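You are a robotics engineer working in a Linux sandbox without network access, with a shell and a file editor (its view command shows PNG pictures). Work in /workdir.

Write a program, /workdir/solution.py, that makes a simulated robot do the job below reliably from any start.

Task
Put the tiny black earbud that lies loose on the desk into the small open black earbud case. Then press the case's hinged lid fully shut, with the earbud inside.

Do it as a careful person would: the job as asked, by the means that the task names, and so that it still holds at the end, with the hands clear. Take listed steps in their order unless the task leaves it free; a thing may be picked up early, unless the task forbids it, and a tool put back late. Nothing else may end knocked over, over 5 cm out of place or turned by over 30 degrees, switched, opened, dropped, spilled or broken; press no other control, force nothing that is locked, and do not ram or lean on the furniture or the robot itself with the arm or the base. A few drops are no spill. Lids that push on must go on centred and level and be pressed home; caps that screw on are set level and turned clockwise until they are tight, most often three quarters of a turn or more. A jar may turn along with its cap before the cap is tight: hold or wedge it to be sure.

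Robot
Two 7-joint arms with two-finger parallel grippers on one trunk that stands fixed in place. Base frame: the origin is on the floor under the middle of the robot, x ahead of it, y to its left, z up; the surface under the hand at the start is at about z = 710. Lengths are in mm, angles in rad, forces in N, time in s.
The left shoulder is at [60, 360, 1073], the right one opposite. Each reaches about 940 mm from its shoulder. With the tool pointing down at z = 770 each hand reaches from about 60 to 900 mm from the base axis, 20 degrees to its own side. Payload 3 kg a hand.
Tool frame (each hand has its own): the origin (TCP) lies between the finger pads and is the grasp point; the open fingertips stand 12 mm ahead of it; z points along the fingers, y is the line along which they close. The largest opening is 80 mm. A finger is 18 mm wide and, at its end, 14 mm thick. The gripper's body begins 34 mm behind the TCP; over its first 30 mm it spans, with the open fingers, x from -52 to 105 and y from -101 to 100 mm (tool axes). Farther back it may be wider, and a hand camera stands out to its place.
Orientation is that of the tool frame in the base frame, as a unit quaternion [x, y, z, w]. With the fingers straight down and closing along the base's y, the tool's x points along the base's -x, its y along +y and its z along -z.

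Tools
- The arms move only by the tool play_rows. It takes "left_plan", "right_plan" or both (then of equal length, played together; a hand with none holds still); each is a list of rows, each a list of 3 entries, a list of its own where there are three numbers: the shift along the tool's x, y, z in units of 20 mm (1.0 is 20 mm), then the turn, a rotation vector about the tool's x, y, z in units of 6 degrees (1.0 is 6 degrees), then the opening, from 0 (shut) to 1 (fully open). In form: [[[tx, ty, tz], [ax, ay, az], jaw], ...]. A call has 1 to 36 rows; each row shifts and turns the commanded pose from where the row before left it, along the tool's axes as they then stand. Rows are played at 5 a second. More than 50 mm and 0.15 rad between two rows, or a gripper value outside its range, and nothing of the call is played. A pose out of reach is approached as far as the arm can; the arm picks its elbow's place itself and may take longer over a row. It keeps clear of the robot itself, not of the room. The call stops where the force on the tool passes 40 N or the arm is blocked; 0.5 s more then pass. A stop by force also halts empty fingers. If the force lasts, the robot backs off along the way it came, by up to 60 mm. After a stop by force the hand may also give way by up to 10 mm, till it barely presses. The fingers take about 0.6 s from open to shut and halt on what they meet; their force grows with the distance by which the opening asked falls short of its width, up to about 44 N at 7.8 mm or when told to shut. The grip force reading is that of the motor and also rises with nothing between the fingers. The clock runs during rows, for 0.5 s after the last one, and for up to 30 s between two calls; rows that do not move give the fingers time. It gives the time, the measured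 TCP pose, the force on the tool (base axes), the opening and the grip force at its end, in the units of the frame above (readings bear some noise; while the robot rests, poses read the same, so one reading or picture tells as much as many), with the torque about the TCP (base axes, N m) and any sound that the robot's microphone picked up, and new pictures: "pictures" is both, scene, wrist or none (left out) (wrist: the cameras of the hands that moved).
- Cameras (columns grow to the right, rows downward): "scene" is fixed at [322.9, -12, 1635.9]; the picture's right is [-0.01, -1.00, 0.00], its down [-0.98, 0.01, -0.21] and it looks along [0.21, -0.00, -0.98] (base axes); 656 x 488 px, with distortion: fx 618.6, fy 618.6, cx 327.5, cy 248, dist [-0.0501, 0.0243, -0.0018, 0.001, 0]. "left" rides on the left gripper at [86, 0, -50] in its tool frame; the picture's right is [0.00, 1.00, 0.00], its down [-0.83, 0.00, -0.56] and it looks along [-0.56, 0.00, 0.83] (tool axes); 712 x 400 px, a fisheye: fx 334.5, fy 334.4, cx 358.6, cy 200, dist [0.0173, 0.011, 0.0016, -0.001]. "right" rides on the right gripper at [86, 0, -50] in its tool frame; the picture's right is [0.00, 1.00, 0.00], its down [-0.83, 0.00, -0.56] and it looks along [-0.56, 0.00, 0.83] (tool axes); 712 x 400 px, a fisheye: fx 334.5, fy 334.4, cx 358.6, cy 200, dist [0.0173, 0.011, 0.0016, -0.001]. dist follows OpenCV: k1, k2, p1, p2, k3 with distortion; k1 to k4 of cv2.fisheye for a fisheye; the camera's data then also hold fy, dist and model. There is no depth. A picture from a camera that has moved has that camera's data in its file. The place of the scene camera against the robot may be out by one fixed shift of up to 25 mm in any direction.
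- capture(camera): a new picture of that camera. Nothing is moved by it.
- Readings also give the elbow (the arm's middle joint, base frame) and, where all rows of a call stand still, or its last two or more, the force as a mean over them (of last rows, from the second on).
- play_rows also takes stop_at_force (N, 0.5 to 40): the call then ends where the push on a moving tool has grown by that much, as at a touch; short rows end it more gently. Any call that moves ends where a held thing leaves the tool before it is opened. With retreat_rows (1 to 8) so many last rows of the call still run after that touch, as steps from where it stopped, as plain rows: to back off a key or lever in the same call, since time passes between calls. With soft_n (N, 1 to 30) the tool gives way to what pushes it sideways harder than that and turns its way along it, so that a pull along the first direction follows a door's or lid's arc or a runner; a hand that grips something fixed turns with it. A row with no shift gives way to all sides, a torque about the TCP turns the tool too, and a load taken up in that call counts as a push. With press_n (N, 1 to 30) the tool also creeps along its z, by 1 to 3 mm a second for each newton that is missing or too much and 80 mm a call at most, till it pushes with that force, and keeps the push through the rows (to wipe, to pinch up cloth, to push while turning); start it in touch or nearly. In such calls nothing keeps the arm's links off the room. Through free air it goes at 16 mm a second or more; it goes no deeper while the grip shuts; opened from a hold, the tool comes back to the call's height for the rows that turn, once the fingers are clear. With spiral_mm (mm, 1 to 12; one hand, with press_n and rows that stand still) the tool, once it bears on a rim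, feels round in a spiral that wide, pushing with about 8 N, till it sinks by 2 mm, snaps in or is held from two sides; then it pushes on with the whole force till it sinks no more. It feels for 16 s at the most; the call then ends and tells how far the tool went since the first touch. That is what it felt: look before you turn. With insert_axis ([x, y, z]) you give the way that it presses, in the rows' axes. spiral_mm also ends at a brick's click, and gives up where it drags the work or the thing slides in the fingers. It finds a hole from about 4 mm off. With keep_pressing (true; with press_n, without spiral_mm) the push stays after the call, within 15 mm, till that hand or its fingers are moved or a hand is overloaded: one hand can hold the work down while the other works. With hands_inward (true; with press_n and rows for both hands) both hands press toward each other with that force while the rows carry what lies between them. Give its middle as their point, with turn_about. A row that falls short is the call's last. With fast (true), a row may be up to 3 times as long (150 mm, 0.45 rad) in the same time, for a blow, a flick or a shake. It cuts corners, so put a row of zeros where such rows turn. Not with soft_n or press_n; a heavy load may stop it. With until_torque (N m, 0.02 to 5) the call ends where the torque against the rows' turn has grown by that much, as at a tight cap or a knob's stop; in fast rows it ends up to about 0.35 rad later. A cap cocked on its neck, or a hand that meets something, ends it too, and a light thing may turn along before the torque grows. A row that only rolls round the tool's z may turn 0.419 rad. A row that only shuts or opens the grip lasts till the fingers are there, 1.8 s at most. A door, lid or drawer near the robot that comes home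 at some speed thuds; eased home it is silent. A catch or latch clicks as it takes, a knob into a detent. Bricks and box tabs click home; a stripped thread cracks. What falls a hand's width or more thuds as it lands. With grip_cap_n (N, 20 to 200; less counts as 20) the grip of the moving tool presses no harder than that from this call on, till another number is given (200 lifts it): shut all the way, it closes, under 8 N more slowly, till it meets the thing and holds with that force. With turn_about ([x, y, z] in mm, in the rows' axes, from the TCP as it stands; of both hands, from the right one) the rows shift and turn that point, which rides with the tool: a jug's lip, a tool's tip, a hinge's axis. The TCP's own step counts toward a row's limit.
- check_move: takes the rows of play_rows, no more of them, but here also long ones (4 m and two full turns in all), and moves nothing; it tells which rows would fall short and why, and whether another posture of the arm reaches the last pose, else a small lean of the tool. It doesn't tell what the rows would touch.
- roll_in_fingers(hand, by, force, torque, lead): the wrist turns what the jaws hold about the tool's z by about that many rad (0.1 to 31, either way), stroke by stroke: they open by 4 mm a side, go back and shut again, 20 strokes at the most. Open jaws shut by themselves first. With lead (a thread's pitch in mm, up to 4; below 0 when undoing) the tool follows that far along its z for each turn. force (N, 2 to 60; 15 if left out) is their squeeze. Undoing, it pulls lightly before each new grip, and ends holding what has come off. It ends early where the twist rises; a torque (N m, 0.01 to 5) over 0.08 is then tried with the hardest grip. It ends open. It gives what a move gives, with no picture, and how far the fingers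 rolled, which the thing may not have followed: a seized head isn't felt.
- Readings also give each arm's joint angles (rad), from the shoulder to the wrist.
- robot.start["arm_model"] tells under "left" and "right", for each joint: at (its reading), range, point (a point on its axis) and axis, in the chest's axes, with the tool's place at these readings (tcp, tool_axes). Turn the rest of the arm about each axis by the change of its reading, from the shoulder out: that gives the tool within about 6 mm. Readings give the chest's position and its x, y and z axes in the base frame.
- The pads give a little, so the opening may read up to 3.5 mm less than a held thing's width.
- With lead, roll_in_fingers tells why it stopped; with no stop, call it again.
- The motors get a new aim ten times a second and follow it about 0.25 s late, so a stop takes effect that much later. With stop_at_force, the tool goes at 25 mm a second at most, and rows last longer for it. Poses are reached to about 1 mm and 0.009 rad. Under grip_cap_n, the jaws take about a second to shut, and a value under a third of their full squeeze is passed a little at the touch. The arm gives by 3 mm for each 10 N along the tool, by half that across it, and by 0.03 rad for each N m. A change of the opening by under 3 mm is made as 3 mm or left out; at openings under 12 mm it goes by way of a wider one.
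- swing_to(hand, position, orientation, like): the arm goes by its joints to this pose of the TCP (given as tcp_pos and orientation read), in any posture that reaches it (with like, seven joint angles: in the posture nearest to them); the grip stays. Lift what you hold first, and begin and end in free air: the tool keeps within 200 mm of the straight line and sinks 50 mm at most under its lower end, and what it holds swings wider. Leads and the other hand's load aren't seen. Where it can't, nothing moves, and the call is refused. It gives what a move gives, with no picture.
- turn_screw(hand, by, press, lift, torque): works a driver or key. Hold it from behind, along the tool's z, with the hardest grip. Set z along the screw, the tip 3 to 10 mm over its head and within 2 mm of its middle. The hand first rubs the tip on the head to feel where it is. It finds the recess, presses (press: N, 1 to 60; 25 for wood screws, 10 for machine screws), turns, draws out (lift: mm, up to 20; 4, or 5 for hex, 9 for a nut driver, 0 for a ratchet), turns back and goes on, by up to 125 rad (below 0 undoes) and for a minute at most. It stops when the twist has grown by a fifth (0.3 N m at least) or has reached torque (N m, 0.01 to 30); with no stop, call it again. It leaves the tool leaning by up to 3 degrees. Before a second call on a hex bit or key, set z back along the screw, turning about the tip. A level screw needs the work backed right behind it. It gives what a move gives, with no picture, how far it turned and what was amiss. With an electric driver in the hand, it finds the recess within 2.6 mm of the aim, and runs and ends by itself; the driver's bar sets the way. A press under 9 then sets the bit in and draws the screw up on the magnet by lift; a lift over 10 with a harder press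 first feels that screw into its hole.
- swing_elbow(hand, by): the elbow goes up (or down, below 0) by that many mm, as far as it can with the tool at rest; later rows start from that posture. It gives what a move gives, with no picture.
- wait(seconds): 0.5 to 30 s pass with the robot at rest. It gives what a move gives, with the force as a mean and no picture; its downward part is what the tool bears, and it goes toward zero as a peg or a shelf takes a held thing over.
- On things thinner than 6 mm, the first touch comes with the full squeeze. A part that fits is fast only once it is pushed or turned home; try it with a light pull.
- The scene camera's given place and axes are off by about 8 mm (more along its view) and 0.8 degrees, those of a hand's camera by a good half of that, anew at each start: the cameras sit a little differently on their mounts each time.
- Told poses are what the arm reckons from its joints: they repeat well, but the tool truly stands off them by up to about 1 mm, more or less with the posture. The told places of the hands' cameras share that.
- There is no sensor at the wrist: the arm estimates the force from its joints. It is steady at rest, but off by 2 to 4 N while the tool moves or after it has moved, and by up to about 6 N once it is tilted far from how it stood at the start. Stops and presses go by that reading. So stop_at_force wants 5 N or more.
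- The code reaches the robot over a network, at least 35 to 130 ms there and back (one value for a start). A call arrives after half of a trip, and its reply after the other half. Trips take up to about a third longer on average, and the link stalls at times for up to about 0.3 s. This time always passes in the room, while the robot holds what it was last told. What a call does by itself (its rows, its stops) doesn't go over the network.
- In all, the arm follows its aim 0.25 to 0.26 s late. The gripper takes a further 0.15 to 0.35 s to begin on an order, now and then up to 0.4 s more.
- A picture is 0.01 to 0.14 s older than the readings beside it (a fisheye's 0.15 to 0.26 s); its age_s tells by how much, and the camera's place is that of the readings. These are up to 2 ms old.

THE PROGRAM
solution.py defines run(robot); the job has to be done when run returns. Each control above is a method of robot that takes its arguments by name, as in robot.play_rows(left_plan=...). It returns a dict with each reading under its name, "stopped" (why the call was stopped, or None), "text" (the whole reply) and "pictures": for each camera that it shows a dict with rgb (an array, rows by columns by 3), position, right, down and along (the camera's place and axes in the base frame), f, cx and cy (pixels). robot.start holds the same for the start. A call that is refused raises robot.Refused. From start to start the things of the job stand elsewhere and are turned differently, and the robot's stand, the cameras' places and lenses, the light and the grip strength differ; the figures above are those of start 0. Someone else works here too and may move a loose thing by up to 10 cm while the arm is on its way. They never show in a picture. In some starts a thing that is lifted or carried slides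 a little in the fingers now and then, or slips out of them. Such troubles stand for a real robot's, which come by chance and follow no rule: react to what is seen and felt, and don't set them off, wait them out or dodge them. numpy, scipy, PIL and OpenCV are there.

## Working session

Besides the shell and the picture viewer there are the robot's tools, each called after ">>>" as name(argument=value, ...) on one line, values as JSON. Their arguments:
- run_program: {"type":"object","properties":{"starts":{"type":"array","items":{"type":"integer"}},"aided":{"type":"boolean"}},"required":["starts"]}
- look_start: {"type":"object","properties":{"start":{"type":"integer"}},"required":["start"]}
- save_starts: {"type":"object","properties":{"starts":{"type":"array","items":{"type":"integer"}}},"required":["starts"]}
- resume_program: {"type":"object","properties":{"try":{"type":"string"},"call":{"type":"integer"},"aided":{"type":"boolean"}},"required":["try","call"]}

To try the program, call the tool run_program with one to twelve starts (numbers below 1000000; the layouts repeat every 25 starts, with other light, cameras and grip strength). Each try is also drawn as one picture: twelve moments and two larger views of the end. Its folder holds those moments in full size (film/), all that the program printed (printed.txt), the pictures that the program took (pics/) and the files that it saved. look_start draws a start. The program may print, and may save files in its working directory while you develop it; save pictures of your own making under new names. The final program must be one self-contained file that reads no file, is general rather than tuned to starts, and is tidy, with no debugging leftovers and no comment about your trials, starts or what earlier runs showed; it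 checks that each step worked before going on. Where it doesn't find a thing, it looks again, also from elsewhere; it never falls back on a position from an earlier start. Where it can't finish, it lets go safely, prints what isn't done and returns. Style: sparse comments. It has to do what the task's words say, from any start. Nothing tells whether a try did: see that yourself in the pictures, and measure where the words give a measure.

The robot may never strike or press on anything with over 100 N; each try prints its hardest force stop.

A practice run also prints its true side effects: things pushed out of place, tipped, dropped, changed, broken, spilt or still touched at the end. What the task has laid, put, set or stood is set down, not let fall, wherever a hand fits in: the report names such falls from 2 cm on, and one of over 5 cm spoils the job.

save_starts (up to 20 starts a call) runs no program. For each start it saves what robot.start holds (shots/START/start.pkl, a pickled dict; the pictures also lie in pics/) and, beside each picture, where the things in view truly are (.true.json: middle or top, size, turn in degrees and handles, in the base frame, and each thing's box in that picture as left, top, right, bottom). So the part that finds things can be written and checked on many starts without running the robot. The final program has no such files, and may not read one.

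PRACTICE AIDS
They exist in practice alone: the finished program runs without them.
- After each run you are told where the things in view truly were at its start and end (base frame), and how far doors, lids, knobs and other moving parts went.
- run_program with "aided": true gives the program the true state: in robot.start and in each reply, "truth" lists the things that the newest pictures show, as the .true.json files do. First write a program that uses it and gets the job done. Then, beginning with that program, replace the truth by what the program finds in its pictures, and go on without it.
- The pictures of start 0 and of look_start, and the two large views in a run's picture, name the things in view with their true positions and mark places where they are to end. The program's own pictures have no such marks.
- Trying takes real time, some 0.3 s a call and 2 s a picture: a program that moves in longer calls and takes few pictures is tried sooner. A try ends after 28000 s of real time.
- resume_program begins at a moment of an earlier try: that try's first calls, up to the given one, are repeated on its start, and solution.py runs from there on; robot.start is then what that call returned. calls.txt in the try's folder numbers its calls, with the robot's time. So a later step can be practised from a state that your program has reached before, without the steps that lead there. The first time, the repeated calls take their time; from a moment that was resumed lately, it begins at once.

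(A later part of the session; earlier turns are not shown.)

```bash
cd /workdir; ls; ls dev; wc -l src/*; cat src/a_geometry.py
```

```text
dev
dev_a.png
pics
runs
shots
solution.py
solution_final_v2.py
src
src_bak5
src_bak6
src_bak7
start0
summ.py
aided.py
build.sh
c1.py
c10.py
c11.py
c12.py
c13.py
c14.py
c15.py
c16.py
c2.py
c3.py
c4.py
c5.py
c6.py
c7.py
c8.py
c9.py
calib.pkl
cam.py
d.sh
d1.pkl
d_plan_via.bak
e1.py
e2.py
e3.py
fake.py
feas.py
feas2.py
feas3.py
fit0.py
g1.py
g2.py
g3.py
geo.py
glint.pkl
h1.py
h2.py
hullfit.py
inject.py
inside.py
kin0.py
lib0.py
log1.pkl
log2.pkl
log3.pkl
m1.py
m2.py
mc.py
mk.sh
mont.py
mounts.pkl
mr.py
probe_hull.py
rec.py
rep.py
s1.py
s2.py
s3.py
sheet.py
sim.py
sub.py
t1.py
t10.py
t11.py
t12.py
t2.py
t3.py
t4.py
t5.py
t6.py
t7.py
t8.py
t9.py
v1.py
v10.py
v2.py
v3.py
v4.py
v5.py
v6.py
v7.py
v8.py
v9.py
vl.py
x_drop.py
x_lid.py
x_lid2.py
x_lid3.py
x_lid4.py
z1.py
z2.py
z3.py
z4.py
z5.py
z6.py
z7.py
z8.py
  272 src/a_geometry.py
  313 src/b_vision.py
  127 src/c_arm.py
  413 src/d_plan.py
  352 src/e_job.py
 1477 total
"""Put the loose earbud into its open case, then press the lid shut.

Lengths are in mm and angles in degrees. The place of a thing is [x, y, z, yaw], with the lid's
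angle added for the case. A hand pose is [x, y, z, yaw, pitch, opening].
"""
import functools

import cv2
import numpy as np
from scipy import ndimage, optimize, sparse, spatial
from scipy.spatial.transform import Rotation

DESK = 710.0
MAT = 4.0

CASE_HALF = np.array([32.65, 17.65])
CASE_CORNER, CASE_WALL, CASE_FLOOR, CASE_RIM = 14.0, 2.4, 3.5, 20.0
HINGE = np.array([0.0, 17.2, CASE_RIM])
LID, LID_LENGTH, LID_OPEN = 12.3, 36.0, 100.0
UPRIGHT, LEANING = 58, 48  # a lid that stands steeper than the first is drawn over to the second
BUD_RADIUS, BUD_HEIGHT = 9.0, 12.0

PITCHES = np.arange(-48, 49, 6)
RELEASE = 5.0  # the jaws open by this much to let go inside the case
ROOMY, TIGHT, GRAZING = 22.0, 7.0, 3.0  # distances from the furniture: wanted, usual least, last resort

SPAN = np.array([1, 1, 1, 2.7, 3, 0.3])
REGRIP, BARRED = 35, 1e6  # costs, as the planner counts them
RANDOM = np.random.default_rng(0)


class Retry(Exception):
    """A step did not work; look again and start it anew."""


class OutOfReach(Retry):
    """The working hand has no safe way to do a step."""


# ---------------------------------------------------------------- geometry

def unit(v):
    return v / np.linalg.norm(v, axis=-1, keepdims=True)


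def wrap(angle, period=360):
    return (angle + period / 2) % period - period / 2


def combine(*choices):
    return np.stack(np.meshgrid(*choices, indexing="ij"), -1).reshape(-1, len(choices)).astype(float)


def heading(angle):
    return np.stack([np.cos(np.radians(angle)), np.sin(np.radians(angle))], -1)


def turn(axis, angle):
    c, s = heading(angle)
    return np.array([[c, -s, 0], [s, c, 0], [0, 0, 1]] if axis == "z" else [[1, 0, 0], [0, c, -s], [0, s, c]])


def to_world(points, place):
    return points @ turn("z", place[3]).T + place[:3]


def to_local(points, place):
    return (points - place[:3]) @ turn("z", place[3])


def attach(poses, place):
    """Poses given in a thing's frame, in the base frame."""
    return np.concatenate([to_world(poses[..., :3], place), poses[..., 3:] + [place[3], 0, 0]], -1)


def tool_axes(pose):
    yaw, pitch = np.radians(pose[..., 3]), np.radians(pose[..., 4])
    c, s, level, lean = np.cos(yaw), np.sin(yaw), np.cos(pitch), np.sin(pitch)
    columns = ([-c * level, -s * level, lean], [-s, c, 0 * c], [-c * lean, -s * lean, -level])
    return np.stack([np.stack(column, -1) for column in columns], -1)


def shifted(poses, by):
    return poses + np.concatenate([by, np.zeros_like(by)], -1)


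def raised(poses, by):
    return poses + [0, 0, by, 0, 0, 0]


def opened(poses, opening):
    return poses * [1, 1, 1, 1, 1, 0] + [0, 0, 0, 0, 0, opening]


def span(a, b):
    """About how far the hand's outer parts go between two poses."""
    return np.linalg.norm((b - a) * SPAN, axis=-1)


def between(path, step):
    """Evenly spaced poses along the path or paths, without the first."""
    legs = [np.linspace(a, b, int(span(a, b).max(initial=0) // step) + 2)[1:] for a, b in zip(path[:-1], path[1:])]
    return np.concatenate([np.asarray(path)[:0], *legs])


def box_points(low, high, step):
    points = combine(*(np.linspace(a, b, int((b - a) / step) + 2) for a, b in zip(low, high)))
    return points[((points == low) | (points == high)).any(1)]


def circle(radius, z, count):
    angle = np.linspace(0, 2 * np.pi, count, endpoint=False)
    return np.c_[radius * np.cos(angle), radius * np.sin(angle), np.full(count, z)]


def box_gap(points, low, high, corner=0.0):
    """Signed distance from a box whose upright edges are rounded."""
    x, y, z = np.moveaxis(np.maximum(np.subtract(low, points), np.subtract(points, high)), -1, 0)
    return edge_gap(edge_gap(x + corner, y + corner) - corner, z)


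def rod_gap(points, a, b, radius, far_radius=None):
    length = np.linalg.norm(np.subtract(b, a))
    offset = points - a
    along = offset @ np.subtract(b, a) / length
    across = np.sqrt(np.maximum((offset ** 2).sum(-1) - along ** 2, 0))
    across -= np.interp(along, [0, length], [radius, far_radius or radius])
    return edge_gap(across, np.maximum(-along, along - length))


def edge_gap(a, b):
    return np.hypot(np.maximum(a, 0), np.maximum(b, 0)) + np.minimum(np.maximum(a, b), 0)


def lid_gap(points, case):
    shut = (to_local(points, case) - HINGE) @ turn("x", -case[4]) + HINGE
    return box_gap(shut, [-CASE_HALF[0], HINGE[1] - LID_LENGTH, CASE_RIM], [*CASE_HALF, CASE_RIM + LID], CASE_CORNER)


def case_gap(points, case):
    gap = np.linalg.norm(points - case[:3], axis=-1) - 75
    near = gap < 30
    local, inner = to_local(points[near], case), CASE_HALF - CASE_WALL
    body = np.maximum(box_gap(local, [*-CASE_HALF, 0], [*CASE_HALF, CASE_RIM], CASE_CORNER),
                      -box_gap(local, [*-inner, CASE_FLOOR], [*inner, 99], CASE_CORNER - CASE_WALL))
    gap[near] = np.minimum(body, lid_gap(points[near], case))
    return gap


def bud_gap(points, bud):
    return rod_gap(points, bud[:3], bud[:3] + [0, 0, BUD_HEIGHT], BUD_RADIUS)


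# ---------------------------------------------------------------- the hand's shape, in the tool frame

def marked(points, side):
    """Points with a fourth entry: 1 or -1 on a finger, 0 where they don't move with the jaws."""
    return np.c_[points * [1, side or 1, 1], np.full(len(points), side)]


FINGER_TIP = box_points([-8.75, 0, -4.6], [8.75, 14.3, 12], 4.5)
FINGER_LINK = np.array([(x, 12 + out * 10 + y, -4.6 - back) for x, y, back, out in
                        ((x, y, back, min(back / 16.4, 1)) for x, y, back in
                         box_points([-10.5, -4, 3], [10.5, 4.5, 29], 7))])
FINGERS = np.vstack([marked(part, side) for side in (1, -1) for part in (FINGER_TIP, FINGER_LINK)])
TIP_SKIN = np.vstack([marked(box_points([-8.75, 0, -4.6], [8.75, 14.3, 12], 0.8), side) for side in (1, -1)])
WRIST_BULGE = np.array([(x * (1 + (y + 26) / 210), y, z) for x, y, z in box_points([-42, -91, -158], [42, -26, -110], 22)])
PALM = marked(np.vstack([
    box_points([-22, -103, -118], [22, 102, -34], 17),
    box_points([-53, -17, -85], [-30, 17, -47], 18),
    box_points([72, -15, -85], [106, 15, -50], 18),
    WRIST_BULGE,
    np.linspace([25, 0, -103], [75, 0, -80], 5),
    circle(33, -95, 10),
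    *(circle(46, z, 14) for z in range(-110, -300, -22))]), 0)
HAND = np.vstack([FINGERS, PALM])
CAMERA, SIGHT = np.array([86, 0, -50]), np.array([-0.56, 0, 0.83])


def placed(shape, poses):
    axes = np.swapaxes(tool_axes(poses), -1, -2)
    spread = shape[:, 3:] * (poses[..., None, 5:] / 2 * axes[..., 1:2, :])
    return shape[:, :3] @ axes + spread + poses[..., None, :3]


def least(gap, shape, poses):
    """The smallest gap of any point of the shape, for each pose."""
    flat = poses.reshape(-1, 6)
    gaps = [gap(placed(shape, flat[i:i + 200])).min(1) for i in range(0, len(flat), 200)]
    return np.concatenate(gaps or [[]]).reshape(poses.shape[:-1])


def tip_drop(pitch):
    """How far the lowest corner of a finger lies under the TCP."""
    return 12 * np.cos(np.radians(pitch)) + 8.75 * np.abs(np.sin(np.radians(pitch)))


def held_bud(pitch):
    """The earbud's points in the tool frame after a grip at that pitch."""
    points = np.vstack([circle(BUD_RADIUS - inset, z, 8) for z, inset in ((0, 2), (3, 0.5), (9, 0.5), (BUD_HEIGHT, 2))])
    return marked((points - [0, 0, 1.5 + tip_drop(pitch)]) @ tool_axes(np.array([0, 0, 0, 0, pitch])), 0)


# ---------------------------------------------------------------- the workstation

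class Room:
    """The desk and what stands on it, laid out from the near left corner of its mat."""

    FRONT, LEFT, MAT_DEPTH = -4.5, 397.5, 338.5
    MIC = np.array([121.5, 216.5, 149.5])
    MIC_AXIS = np.array([-0.385, -0.894, -0.232])
    CELL, FIRST_CELL = 8.0, np.array([-400, -480, -10])

    def __init__(self, corner):
        self.corner = corner
        cells = np.moveaxis(np.indices((135, 150, 85)), 0, -1) * self.CELL + self.FIRST_CELL
        self.field = np.array([self.furniture(layer) for layer in cells], np.float32)

    def furniture(self, p):
        mic, axis = self.MIC, self.MIC_AXIS
        return np.min([
            rod_gap(p, mic + 75 * axis, mic + 63 * axis, 21, 28),
            rod_gap(p, mic + 63 * axis, mic - 65 * axis, 28),
            rod_gap(p, mic - 60 * axis, mic - 130 * axis, 20),
            rod_gap(p, [157, 310, 178], [258, 357, 174], 19),  # the microphone's boom
            rod_gap(p, [33, 325, 90], [248, 352, 115], 15),
            rod_gap(p, [33, 325, 0], [33, 325, 110], 20),
            rod_gap(p, [248, 352, 90], [248, 352, 195], 20),
            box_gap(p, [-18, 285, -20], [65, 361, 20]),
            rod_gap(p, [318.5, 98.5, 0], [318.5, 98.5, 172], 31, 42),  # tumbler
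            box_gap(p, [160, 385, -20], [255, 570, 192]),  # headset
            box_gap(p, [2, -600, -20], [228, -162, 28]),  # keyboard
            box_gap(p, [342, -900, -20], [800, 22, 165]),  # phone, monitors and their riser
            box_gap(p, [362, -900, -20], [800, 152, 100]),
            box_gap(p, [447, -900, 220], [800, 158, 700]),
            box_gap(p, [455, 220, -20], [800, 370, 280])], 0)  # lamp

    def gap(self, points):
        cells = np.moveaxis((to_local(points, self.corner) - self.FIRST_CELL) / self.CELL, -1, 0)
        return ndimage.map_coordinates(self.field, cells, order=1, mode="nearest", prefilter=False)

    def mat_gap(self, points):
        return box_gap(to_local(points, self.corner), [0, -900, -400], [self.MAT_DEPTH, 0, MAT], 8)

    def ground_gap(self, points):
        """Distance from the desk top, the mat and the robot's own shelf."""
        gap = points[..., 2] - DESK
        low = gap < 60
        desk = edge_gap(gap[low], -3 - self.from_edge(points[low]))
        shelf = box_gap(points[low], [-500, -900, 0], [185, 900, 742])
        gap[low] = np.min([desk, self.mat_gap(points[low]), shelf], 0)
        return gap

    def sky(self, places):
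        """How much room there is above the places."""
        return self.gap(places[:, None, :3] + np.outer([70, 110, 150, 190], [0, 0, 1])).min(1)

    def bay(self, sky=62):
        """Points of the bare desk with that much room above them."""
        points = to_world(combine(range(40, 180, 10), range(45, 200, 10), [0]), self.corner)
        return points[self.sky(points) > sky]

    def from_mat_edge(self, points):
        return np.abs(self.mat_gap(points * [1, 1, 0] + [0, 0, DESK - 200]))

    def level(self, points):
        return DESK + MAT * (self.mat_gap(points * [1, 1, 0] + [0, 0, DESK]) < 0)

    def from_edge(self, points):
        local = to_local(points, self.corner)
        return np.minimum(local[..., 0] - self.FRONT, self.LEFT - local[..., 1])
```

```bash
cd /workdir; cat src/d_plan.py
```

```text
# ---------------------------------------------------------------- strokes: a few poses that do one thing, with a cost

def corners(strokes):
    return np.swapaxes(strokes, 0, 1)


def steps(strokes, step=7):
    """The poses along the strokes, last first."""
    return np.concatenate([between(corners(strokes), step)[::-1], strokes[None, :, 0]])


def keeps(poses, *rules):
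    """Which strokes, given as their poses step by step, obey every rule (gap, shape, margin)."""
    clear = np.ones(poses.shape[1], bool)
    for step in poses:
        for gap, shape, margin in rules:
            clear[clear] = least(gap, shape, step[clear]) > margin
    return clear


def open_case_gap(points):
    return case_gap(points, np.array([0, 0, 0, 0, LID_OPEN]))


def dipping(goal, rise, slant=1):
    """Strokes that come down to the goal, along the fingers or (slant 0) upright."""
    down = tool_axes(goal)[..., 2]
    down[:, :2] *= np.reshape(slant, (-1, 1))
    return np.stack([shifted(goal, down * (rise / down[:, 2])[:, None]), goal], 1)


def tip_over(spot, height, yaw, pitch, side):
    """Poses with a fingertip's lowest part at that spot; side 0 is both fingers, shut."""
    poses = np.c_[np.zeros((len(yaw), 2)), height + tip_drop(pitch), yaw, pitch, 80 * np.abs(side)]
    tip = np.c_[-8.75 * np.sign(pitch), 47 * side, np.full(len(yaw), 12)]
    poses[:, :2] = spot - np.einsum("nij,nj->ni", tool_axes(poses), tip)[:, :2]
    return poses


def pick_strokes(bud):
    """Grips from all sides. Off centre, one finger sweeps the earbud to the other."""
    grips = np.array([(46, 0), (64, 16), (64, -16), (80, 22), (80, -22), (80, 27), (80, -27)])
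    hovers = np.array([(0, 30, 0), (25, 25, 4), (-25, 25, 4), (40, 12, 9), (-40, 12, 9)])
    yaw, pitch, grip, hover = combine(range(0, 360, 6), PITCHES, range(len(grips)), range(len(hovers))).T
    (opening, aside), (back, up, penalty) = grips[grip.astype(int)].T, hovers[hover.astype(int)].T
    goal = np.c_[bud[:2] + heading(yaw - 90) * aside[:, None], bud[2] + 1.5 + tip_drop(pitch), yaw, pitch, opening]
    cost = penalty + (pitch / 12) ** 2 + (aside / 7) ** 2 + (wrap(yaw - bud[3], 90) / 7) ** 2
    cost += np.abs(wrap(yaw - bud[3], 180)) / 45
    return np.stack([shifted(goal, np.c_[heading(yaw) * back[:, None], up]), goal], 1), cost


@functools.cache
def insert_strokes(grip_pitch, width):
    """In the case's frame, each as deep as it can go: only jaws that close along its length fit in.

    An earbud that is let go at a tilt tumbles, and may end upright in the lid's way.
    """
    cargo, found, costs = held_bud(grip_pitch), [], []
    left = combine(range(0, 360, 10), PITCHES, (0, -10, 10))
    left = left[np.abs(left[:, 1] - grip_pitch) <= np.where(left[:, 0] % 180 == 90, 24, 0)]
    for fall, across in combine((1, 3, 5, 8, 11, 14, 17.5, 21, 26, 31), (0, -2, 2, -4, 4)):
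        yaw, pitch, along = left.T
        goal = np.c_[np.zeros((len(left), 3)), yaw, pitch, np.full(len(left), width)]
        points = placed(cargo, goal)
        goal[:, :2] = np.c_[along, 0 * along + across] - points[..., :2].mean(1)
        goal[:, 2] = CASE_FLOOR + fall + np.maximum(tip_drop(pitch) - 1.5, -points[..., 2].min(1))
        strokes = dipping(goal, max(CASE_RIM + 11 - CASE_FLOOR - fall, 6))
        fit = keeps(steps(strokes), (open_case_gap, FINGERS, 2), (open_case_gap, cargo, 0.8), (open_case_gap, PALM, 4))
        fit[fit] = keeps(steps(opened(strokes[fit], width + RELEASE)), (open_case_gap, FINGERS, 0.7))
        cost = (pitch / 12) ** 2 + np.abs(along) / 3 + abs(across) + np.abs(pitch - grip_pitch) * (0.2 + fall / 4)
        found.append(strokes[fit])
        costs.append(cost[fit] + 1.3 * fall + 25 * (fall > 20))
        left = left[~fit]
    return np.concatenate(found), np.concatenate(costs)


def lid_spot(length, depth, angle):
    """Where a point of the lid lies, that far from the hinge and from the lid's rim."""
    return HINGE + turn("x", -angle) @ [0, -length, depth]


@functools.cache
def shut_strokes(angle):
    """In the case's frame: a fingertip rides on the lid as it turns.

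    The hinge is too stiff for a level push, which would only slide the case. So an upright lid is
    drawn over by its top edge while the finger bears on it; after that it can be pressed down.
    """
    yaw, pitch, side, along = combine(range(0, 360, 10), PITCHES, (0, 1, -1), (0, -10, 10)).T
    ahead, aside = np.abs(heading(yaw)).T
    sole = np.where(side, 7, 14) * ahead + 8.75 * aside * (pitch == 0)  # half the tip's lowest part, across the case
    if angle > UPRIGHT:
        spots = [lid_spot(LID_LENGTH, 6, stage) + [0, 0, 1] for stage in (angle, (angle + LEANING) / 2, LEANING)]
        back = -sole  # a load on the edge's far side would hold the lid open
    else:
        spots = [lid_spot(27, LID, stage) for stage in (angle, angle / 2, 0)]
        back = sole
    spots = [spots[0] + [0, 0, 16], *spots, spots[-1] * [1, 1, 0] + [0, 0, spots[0][2] + 8]]
    strokes = np.stack([tip_over(np.c_[along, across + back], height, yaw, pitch, side) for _, across, height in spots], 1)
    fit = keeps(corners(strokes), (open_case_gap, PALM, 4))
    cost = (pitch / 12) ** 2 + (14 - sole) / 2 + 4 * np.abs(side) + np.abs(along) / 3
    return strokes[fit], cost[fit]


def riding(pose, case, end):
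    """From above the lid: the poses that keep the fingertip on it, without slipping, till it stands at end."""
    poses, count = [], int((case[4] - end) / 5) + 2
    forward = np.r_[heading(case[3] - 90), 0] * np.radians(case[4] - end) / (count - 1)
    for angle in np.linspace(case[4], end, count):
        for _ in range(8):
            gaps = lid_gap(points := placed(TIP_SKIN, pose), [*case[:4], angle])
            pose = raised(pose, -gaps.min())
        poses.append(pose)
        pose = shifted(pose, forward * (points[gaps.argmin(), 2] - case[2] - CASE_RIM))
    return np.array(poses)


@functools.cache
def hook_strokes(along):
    """In the case's frame: one finger dips into it, that far from its middle."""
    found, costs = [], []
    left = combine(range(0, 360, 10), PITCHES, (1, -1), (0, 1))
    for depth, inward, across in combine((9, 6), (0, 4), (0, -4, 4)):
        yaw, pitch, side, slant = left.T
        goal = tip_over(np.array([along - np.sign(along) * inward, across]), CASE_RIM - depth, yaw, pitch, side)
        strokes = dipping(goal, depth + 7, slant)
        fit = keeps(steps(strokes), (open_case_gap, FINGERS, 2.2))
        fit[fit] = keeps(corners(strokes[fit]), (open_case_gap, PALM, 6))
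        found.append(strokes[fit])
        costs.append(((pitch / 12) ** 2 + inward / 2 + abs(across) / 2 + 9 - depth)[fit])
        left = left[~fit]
    return np.concatenate(found), np.concatenate(costs)


@functools.cache
def clasp_strokes():
    """In the case's frame: grips on the shut case, across it or end to end."""
    side, skew, pitch, along, slant = combine(range(0, 360, 90), (0, -12, 12, -24, 24), PITCHES,
                                              (0, -9, 9, -16, 16), (1, 0, 2)).T
    endwise = side % 180 > 0
    goal = np.c_[along, 0 * along, 3 + tip_drop(pitch), side + skew, pitch, np.where(endwise, 80, 58)]
    strokes = dipping(goal, CASE_RIM + LID + 4, slant)
    fit = np.where(endwise, along == 0, np.abs(skew) < 20) & ((pitch != 0) | (slant == 1))
    fit[fit] = keeps(steps(strokes[fit]), (functools.partial(case_gap, case=np.zeros(5)), HAND, 4))
    cost = (pitch / 14) ** 2 + np.abs(along) / 3 + 8 * endwise + np.abs(skew) / 2 + np.abs(slant - 1)
    return strokes[fit], cost[fit]


def stray(places, home):
    """How far out of place a thing is; 1 is the most that it may be."""
    return np.maximum(np.linalg.norm(places[..., :2] - home[:2], axis=-1) / 50, np.abs(wrap(places[..., 3] - home[3])) / 30)


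def trailed(case, along, pulls, count=12):
    """The places that the case passes while a finger inside draws it along; it swings in behind the finger."""
    places, step = [np.tile(case, (len(pulls), 1))], pulls * (1 - 6 / np.linalg.norm(pulls, axis=1, keepdims=True)) / count
    for _ in range(count):
        place = places[-1].copy()
        lever = along[:, None] * heading(place[:, 3])
        place[:, 3] += np.degrees(lever[:, 0] * step[:, 1] - lever[:, 1] * step[:, 0]) / (along ** 2 + 44 ** 2)
        place[:, :2] += lever + step - along[:, None] * heading(place[:, 3])
        places.append(place)
    return np.array(places)


# ---------------------------------------------------------------- planning

def cheapest(graph):
    """The nodes on the cheapest way from the first to the last, or None."""
    before = sparse.csgraph.dijkstra(graph, indices=0, return_predecessors=True)[1]
    chain = [len(before) - 1]
    while chain[-1] > 0:
        chain.append(before[chain[-1]])
    return np.array(chain[::-1]) if chain[-1] == 0 else None


def shunned(poses, faults):
    return 5.0 ** (span(poses[:, None], faults) < 55).sum(1)


class Planner:
    """Chooses strokes and routes for one arm among the furniture, the case and the earbud."""

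    MARGINS = np.array([ROOMY, 11.0])

    def __init__(self, arm, room, case, bud, grip=None, daring=False, wary=False):
        self.arm, self.room, self.case, self.bud, self.grip = arm, room, case, bud, grip
        self.daring, self.low = daring, grip is not None and not wary
        self.shape = HAND if grip is None else np.vstack([HAND, held_bud(grip[0])])

    def case_gap(self, points):
        return np.full(points.shape[:-1], 99.0) if self.case is None else case_gap(points, self.case)

    def bud_gap(self, points):
        return np.full(points.shape[:-1], 99.0) if self.bud is None else bud_gap(points, self.bud)

    def gaps(self, poses):
        """For each pose, its distance from the furniture and from all else."""
        points = placed(self.shape, poses)
        low = points[..., 2] < DESK + 75
        others = np.full(low.shape, 99.0)
        others[low] = np.min([gap(points[low]) for gap in (self.room.ground_gap, self.case_gap, self.bud_gap)], 0)
        return np.stack([self.room.gap(points).min(-1), others.min(-1)], -1)

    def rank(self, strokes, cost, fits=None, tight=None, count=6):
        """The best few strokes that are safe and within reach, as (cost, stroke)."""
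        tight = tight or (GRAZING if self.daring else TIGHT)
        strokes = self.arm.unwrapped(strokes)
        travel = span(self.arm.pose, strokes[:, 0])
        cost = cost + (0.01 if self.grip is None else 0.03) * travel + 2 * (travel > 12)
        order = np.argsort(cost)
        order = order[self.arm.within_reach(strokes[order]).all(1)]
        best = []
        for batch in np.array_split(order, len(order) // 400 + 1):
            if not len(batch) or len(best) >= count and best[-1][0] < cost[batch[0]]:
                break
            batch = batch[keeps(corners(strokes[batch]), (self.room.gap, PALM[::6], tight),
                                (self.room.gap, self.shape, tight), (self.room.ground_gap, PALM, 6))]
            if len(batch) and fits:
                batch = batch[fits(strokes[batch])]
            if len(batch):
                room = least(self.room.gap, self.shape, steps(strokes[batch], 14)).min(0)
                slack = self.arm.slack(self.room, corners(strokes[batch]), jump=True).min(0)
                total = cost[batch] + 2 * np.maximum(ROOMY - room, 0) + 30 * np.maximum(0.2 - slack, 0)
                good = (room > tight) & (slack > 0)
                best = sorted(best + list(zip(total[good], batch[good])))[:count]
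        return [(total, strokes[number]) for total, number in best]

    def exposure(self, poses):
        """The harm if the earbud slipped here: it may bounce off the desk, and it is hard to see on the mat."""
        spot, height = poses[:, :3], poses[:, 2] - DESK
        return (self.grip is not None) * (6 * (self.room.from_edge(spot) < height / 2) + 2 * (self.room.level(spot) > DESK))

    def rates(self, poses, limits):
        """What a mm of travel costs. The earbud is best carried low over the bare desk; else the hand flies high."""
        gaps = np.concatenate([self.gaps(part) for part in np.array_split(poses, len(poses) // 200 + 1)])
        height = poses[:, 2] - DESK
        extra = np.maximum(height - 50, 0) / 5 if self.low else np.maximum(95 - height, 0) / 25
        extra += self.exposure(poses)
        extra += ((np.maximum(self.MARGINS - gaps, 0) / [3.5, 3]) ** 2).sum(-1)
        return np.where((gaps < limits).any(-1), BARRED, 1 + extra)

    def tolls(self, a, b, limits, faults):
        """What straight legs cost."""
        poses = np.linspace(a, b, 12).reshape(-1, 6)
        return span(a, b) * (self.rates(poses, limits) * shunned(poses, faults)).reshape(12, -1).mean(0)

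    def scatter(self, start, goal, count):
        """Random poses round the straight way, between the start and the goal."""
        share = RANDOM.uniform(-0.3, 1.3, (count, 1)).clip(0, 1)
        spread = RANDOM.choice([12, 25, 50, 100], (count, 1)) * [1, 1, 1, 0.3, 0.12, 0]
        spread[::2, 2] *= 0.15 if self.low else 1.3
        poses = start + share * (goal - start) + RANDOM.normal(size=(count, 6)) * spread
        return np.vstack([start, poses[self.arm.within_reach(poses) & (poses[:, 2] > DESK + 15)], goal])

    def route(self, stroke, count):
        """A cheap free path to the stroke's start over so many random poses, as (cost, path), or None."""
        start, goal, faults = self.arm.pose, stroke[0], np.zeros((0, 6))
        limits = np.minimum(self.gaps(np.array([start, goal])).min(0) - 1, [TIGHT + 2, 5])
        nodes = self.scatter(start, goal, count)
        rate = self.rates(nodes, limits)
        nodes, rate = nodes[rate < BARRED], rate[rate < BARRED]
        length, near = spatial.KDTree(nodes * SPAN).query(nodes * SPAN, min(20, len(nodes)))
        graph = sparse.csr_array(((length * (1 + length / 60) * (rate[:, None] + rate[near]) / 2).ravel(),
                                  (np.repeat(range(len(nodes)), near.shape[1]), near.ravel())))
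        graph = graph.maximum(graph.T)
        for _ in range(150):
            chain = cheapest(graph)
            if chain is None or len(faults) > min(count, 6):
                return None
            a, b = chain[:-1], chain[1:]
            barred = self.tolls(nodes[a], nodes[b], limits, faults[:0]) > BARRED / 12
            if barred.any():
                graph[a[barred], b[barred]] = np.inf
                continue
            i, j = np.triu_indices(len(chain), 1)
            i, j = np.array([i, j])[:, (j - i < 3) | (i % 2 + j % 2 == 0) | (j == len(chain) - 1)]
            shortcuts = 25 + self.tolls(nodes[chain[i]], nodes[chain[j]], limits, faults)
            path = nodes[chain[cheapest(sparse.csr_array((shortcuts, (i, j)), (len(chain),) * 2))]]
            poses, whole = between(path, 6), np.concatenate([path[1:], stroke[1:]])
            rates, slack = self.rates(poses, limits - 1), self.arm.slack(self.room, whole[:, None])[:, 0]
            bad = np.concatenate([poses[rates == BARRED], between([start, *whole], 25)[slack <= 0]])
            if not len(bad):
                return rates.mean() * span(path[:-1], path[1:]).sum(), path[1:]
            faults = np.vstack([faults, bad[len(bad) // 2]])
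            graph.data *= shunned(nodes, faults[-1:])[graph.indices]
        return None

    def looks(self, target, yaw, distance, slant, opening):
        """Poses from which the hand's camera has a free view of the target in the middle of its picture."""
        swing, tilt, scale = combine(range(-120, 121, 15), range(-30, 16, 5), (0.85, 1, 1.15, 1.4)).T
        poses = opened(np.c_[np.zeros((len(swing), 3)), yaw + swing, 34 - slant + tilt, 0 * swing], opening)
        axes = tool_axes(poses)
        eyes = target - (scale * distance)[:, None] * (axes @ SIGHT)
        poses[:, :3] = eyes - axes @ CAMERA
        view = self.room.gap(np.linspace(eyes, target + [0, 0, 25], 20)).min(0)
        cost = np.abs(swing) + np.abs(tilt) + 100 * np.abs(scale - 1) + 4 * np.maximum(30 - view, 0)
        high = keeps(poses[None], (self.room.ground_gap, HAND, 70))
        return self.rank(poses[high, None], (cost + 10 * self.exposure(poses))[high], tight=25)

    def picks(self):
        def fits(strokes):
            closing = [strokes[:, -1] * [1, 1, 1, 1, 1, share] for share in (0.7, 0.45, 0.2)]
            return keeps(np.concatenate([closing, steps(strokes, 12)]),
                         (self.room.ground_gap, FINGERS, 1.2), (self.case_gap, HAND, 4))

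        strokes, cost = pick_strokes(self.bud)
        prospects = self.prospects()
        cost += np.interp(strokes[:, -1, 4], PITCHES, np.minimum(prospects - prospects.min(), REGRIP))
        spot = strokes[:, -1, :3]
        good = (self.room.level(spot) == self.bud[2]) & (self.room.from_edge(spot) > 8)
        return self.rank(strokes[good], cost[good], fits)

    def lays(self):
        """Strokes that set the held earbud down on the bare desk."""
        bay, (pitch, width) = self.room.bay(sky=35), self.grip
        crowding = np.maximum(70 - self.room.sky(bay), 0) + np.maximum(110 - np.linalg.norm(bay - self.case[:3], axis=1), 0)
        spot, yaw = combine(range(len(bay)), range(0, 360, 30)).T.astype(int)
        goal = np.c_[bay[spot] + [0, 0, 2 + tip_drop(pitch)], yaw, np.tile([pitch, width], (len(yaw), 1))]
        strokes = dipping(goal, 25, 0)
        clear = keeps(corners(strokes), (self.case_gap, FINGERS, 25), (self.case_gap, PALM, 10))
        return self.rank(strokes[clear], crowding[spot[clear]] / 2)

    def inserts(self, grip=None, **options):
        strokes, cost = insert_strokes(*grip or self.grip)
        return self.rank(attach(strokes, self.case), cost, **options)

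    def prospects(self):
        """What putting the earbud in will cost after a grip at each pitch."""
        return np.array([(self.inserts((pitch, 15), count=1) or [(BARRED,)])[0][0] for pitch in PITCHES])

    def shuts(self, **options):
        strokes, cost = shut_strokes(round(self.case[4] / 4) * 4)
        return self.rank(attach(strokes, self.case), cost, **options)

    def returns(self, home):
        """Strokes that lift the shut case a little and set it down near that place."""
        shifts = np.vstack([circle(radius, 0, count) for radius, count in ((0, 1), (14, 6), (26, 10), (35, 14))])
        spot, twist = combine(range(len(shifts)), (0, -10, 10, -19, 19)).T
        shifts = shifts[spot.astype(int)]
        goals = np.c_[home[:3] + shifts, self.case[3] + wrap(home[3] - self.case[3]) + twist]
        miss = (np.linalg.norm(shifts, axis=1) / 11) ** 2 + (twist / 7) ** 2
        good = self.passable(np.array([np.broadcast_to(home[:4], goals.shape), goals]))
        grips, cost = clasp_strokes()
        first = attach(grips, self.case)
        fit = self.arm.within_reach(first).all(1) & keeps(corners(first), (self.room.gap, HAND, GRAZING))
        grips, cost, first = grips[fit], cost[fit], first[fit]
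        lasts = [attach(grips, goal)[:, ::-1] for goal in goals[good]]
        strokes = [np.concatenate([first, raised(first[:, 1:], 8), raised(last[:, :1], 8), last], 1) for last in lasts]
        return self.rank(np.concatenate(strokes), np.add.outer(miss[good], cost).ravel())

    def workable(self, tight):
        """Whether what is left to do can be done with the case where it stands."""
        if self.bud is not None:
            strokes, cost = map(np.concatenate, zip(*(insert_strokes(pitch, 15) for pitch in PITCHES[PITCHES > -30])))
            good = cost < (45 if tight > TIGHT else BARRED)
            if not self.rank(attach(strokes[good], self.case), cost[good], tight=tight, count=1):
                return False
        return bool(self.shuts(tight=tight, count=1))

    def pulls(self, worker, home):
        """Strokes that draw the case to where the worker's hand can get at it, or at least toward there.

        Each comes as (cost, stroke, the case's place after it).
        """
        along, length, direction = combine((-16, 16), range(30, 211, 15), range(-114, 115, 12)).T
        pulls = heading(self.case[3] + direction) * (np.sign(along) * length)[:, None]
        tracks = trailed(self.case, along, pulls)
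        ends, free = tracks[-1], self.passable(tracks)

        def hooks(useful, order, extra, count, good=lambda end: True):
            found, tried = [], []
            for i in np.flatnonzero(useful)[np.argsort(order[useful])]:
                like = [j for j in tried if along[j] == along[i]]
                if len(like) < count and all(np.linalg.norm(pulls[i] - pulls[j]) > 24 for j in like) and good(ends[i]):
                    tried.append(i)
                    found += self.hooks(along[i], pulls[i], tracks[:, i], extra[i])
            return found

        extra = (length + np.maximum(120 - self.bud_gap(ends[:, :3]), 0)) / 8 + 15 * (stray(ends, home) > 0.72)
        found = hooks(free & (self.room.sky(ends) > 45), extra, extra, 5,
                      lambda end: Planner(worker, self.room, end, self.bud).workable(17))
        if not any(cost < 70 for cost, *_ in found):
            now, *left = spatial.KDTree(self.room.bay()).query(np.vstack([self.case, ends])[:, :3])[0]
            found += hooks(free & (left < now - 15) & (length < 100), left + length / 2, 50 + (left + length) / 8, 8)
        return sorted(found, key=lambda entry: entry[0])[:8]

    def passable(self, track):
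        """Which of the case's tracks stay away from the desk's and the mat's edges and from other things."""
        turned = np.concatenate([heading(track[..., 3]), 0 * track[..., :1]], -1)
        tips = track[..., :3] + np.multiply.outer([-16, 16], turned)
        room, clear = self.room, True
        for gap, margin in ((room.from_edge, 28), (room.from_mat_edge, 28), (self.bud_gap, 42), (room.gap, 35)):
            gaps = gap(tips).min(0)
            clear &= (gaps > np.minimum(margin, gaps[0] - 1)).all(0)
        return clear

    def hooks(self, along, pull, track, extra):
        def fits(strokes):
            clear = keeps(steps(strokes, 15), (self.room.ground_gap, FINGERS, 3), (self.bud_gap, HAND, 4))
            for share, place in zip(np.linspace(0, 1, len(track))[2::2], track[2::2]):
                poses = strokes[None, clear, 1] + share * np.r_[pull, 0, 0, 0, 0]
                lid = functools.partial(lid_gap, case=place)
                clear[clear] = keeps(poses, (lid, PALM, 5), (lid, FINGERS, 0))
            return clear

        strokes, cost = hook_strokes(along)
        strokes = attach(strokes, self.case)
        strokes = np.concatenate([strokes, shifted(strokes[:, ::-1], np.r_[pull, 0])], 1)
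        cost = cost + extra + abs(track[-1, 3] - track[0, 3]) / 8
        return [(*entry, track[-1]) for entry in self.rank(strokes, cost, fits, count=2)]
```

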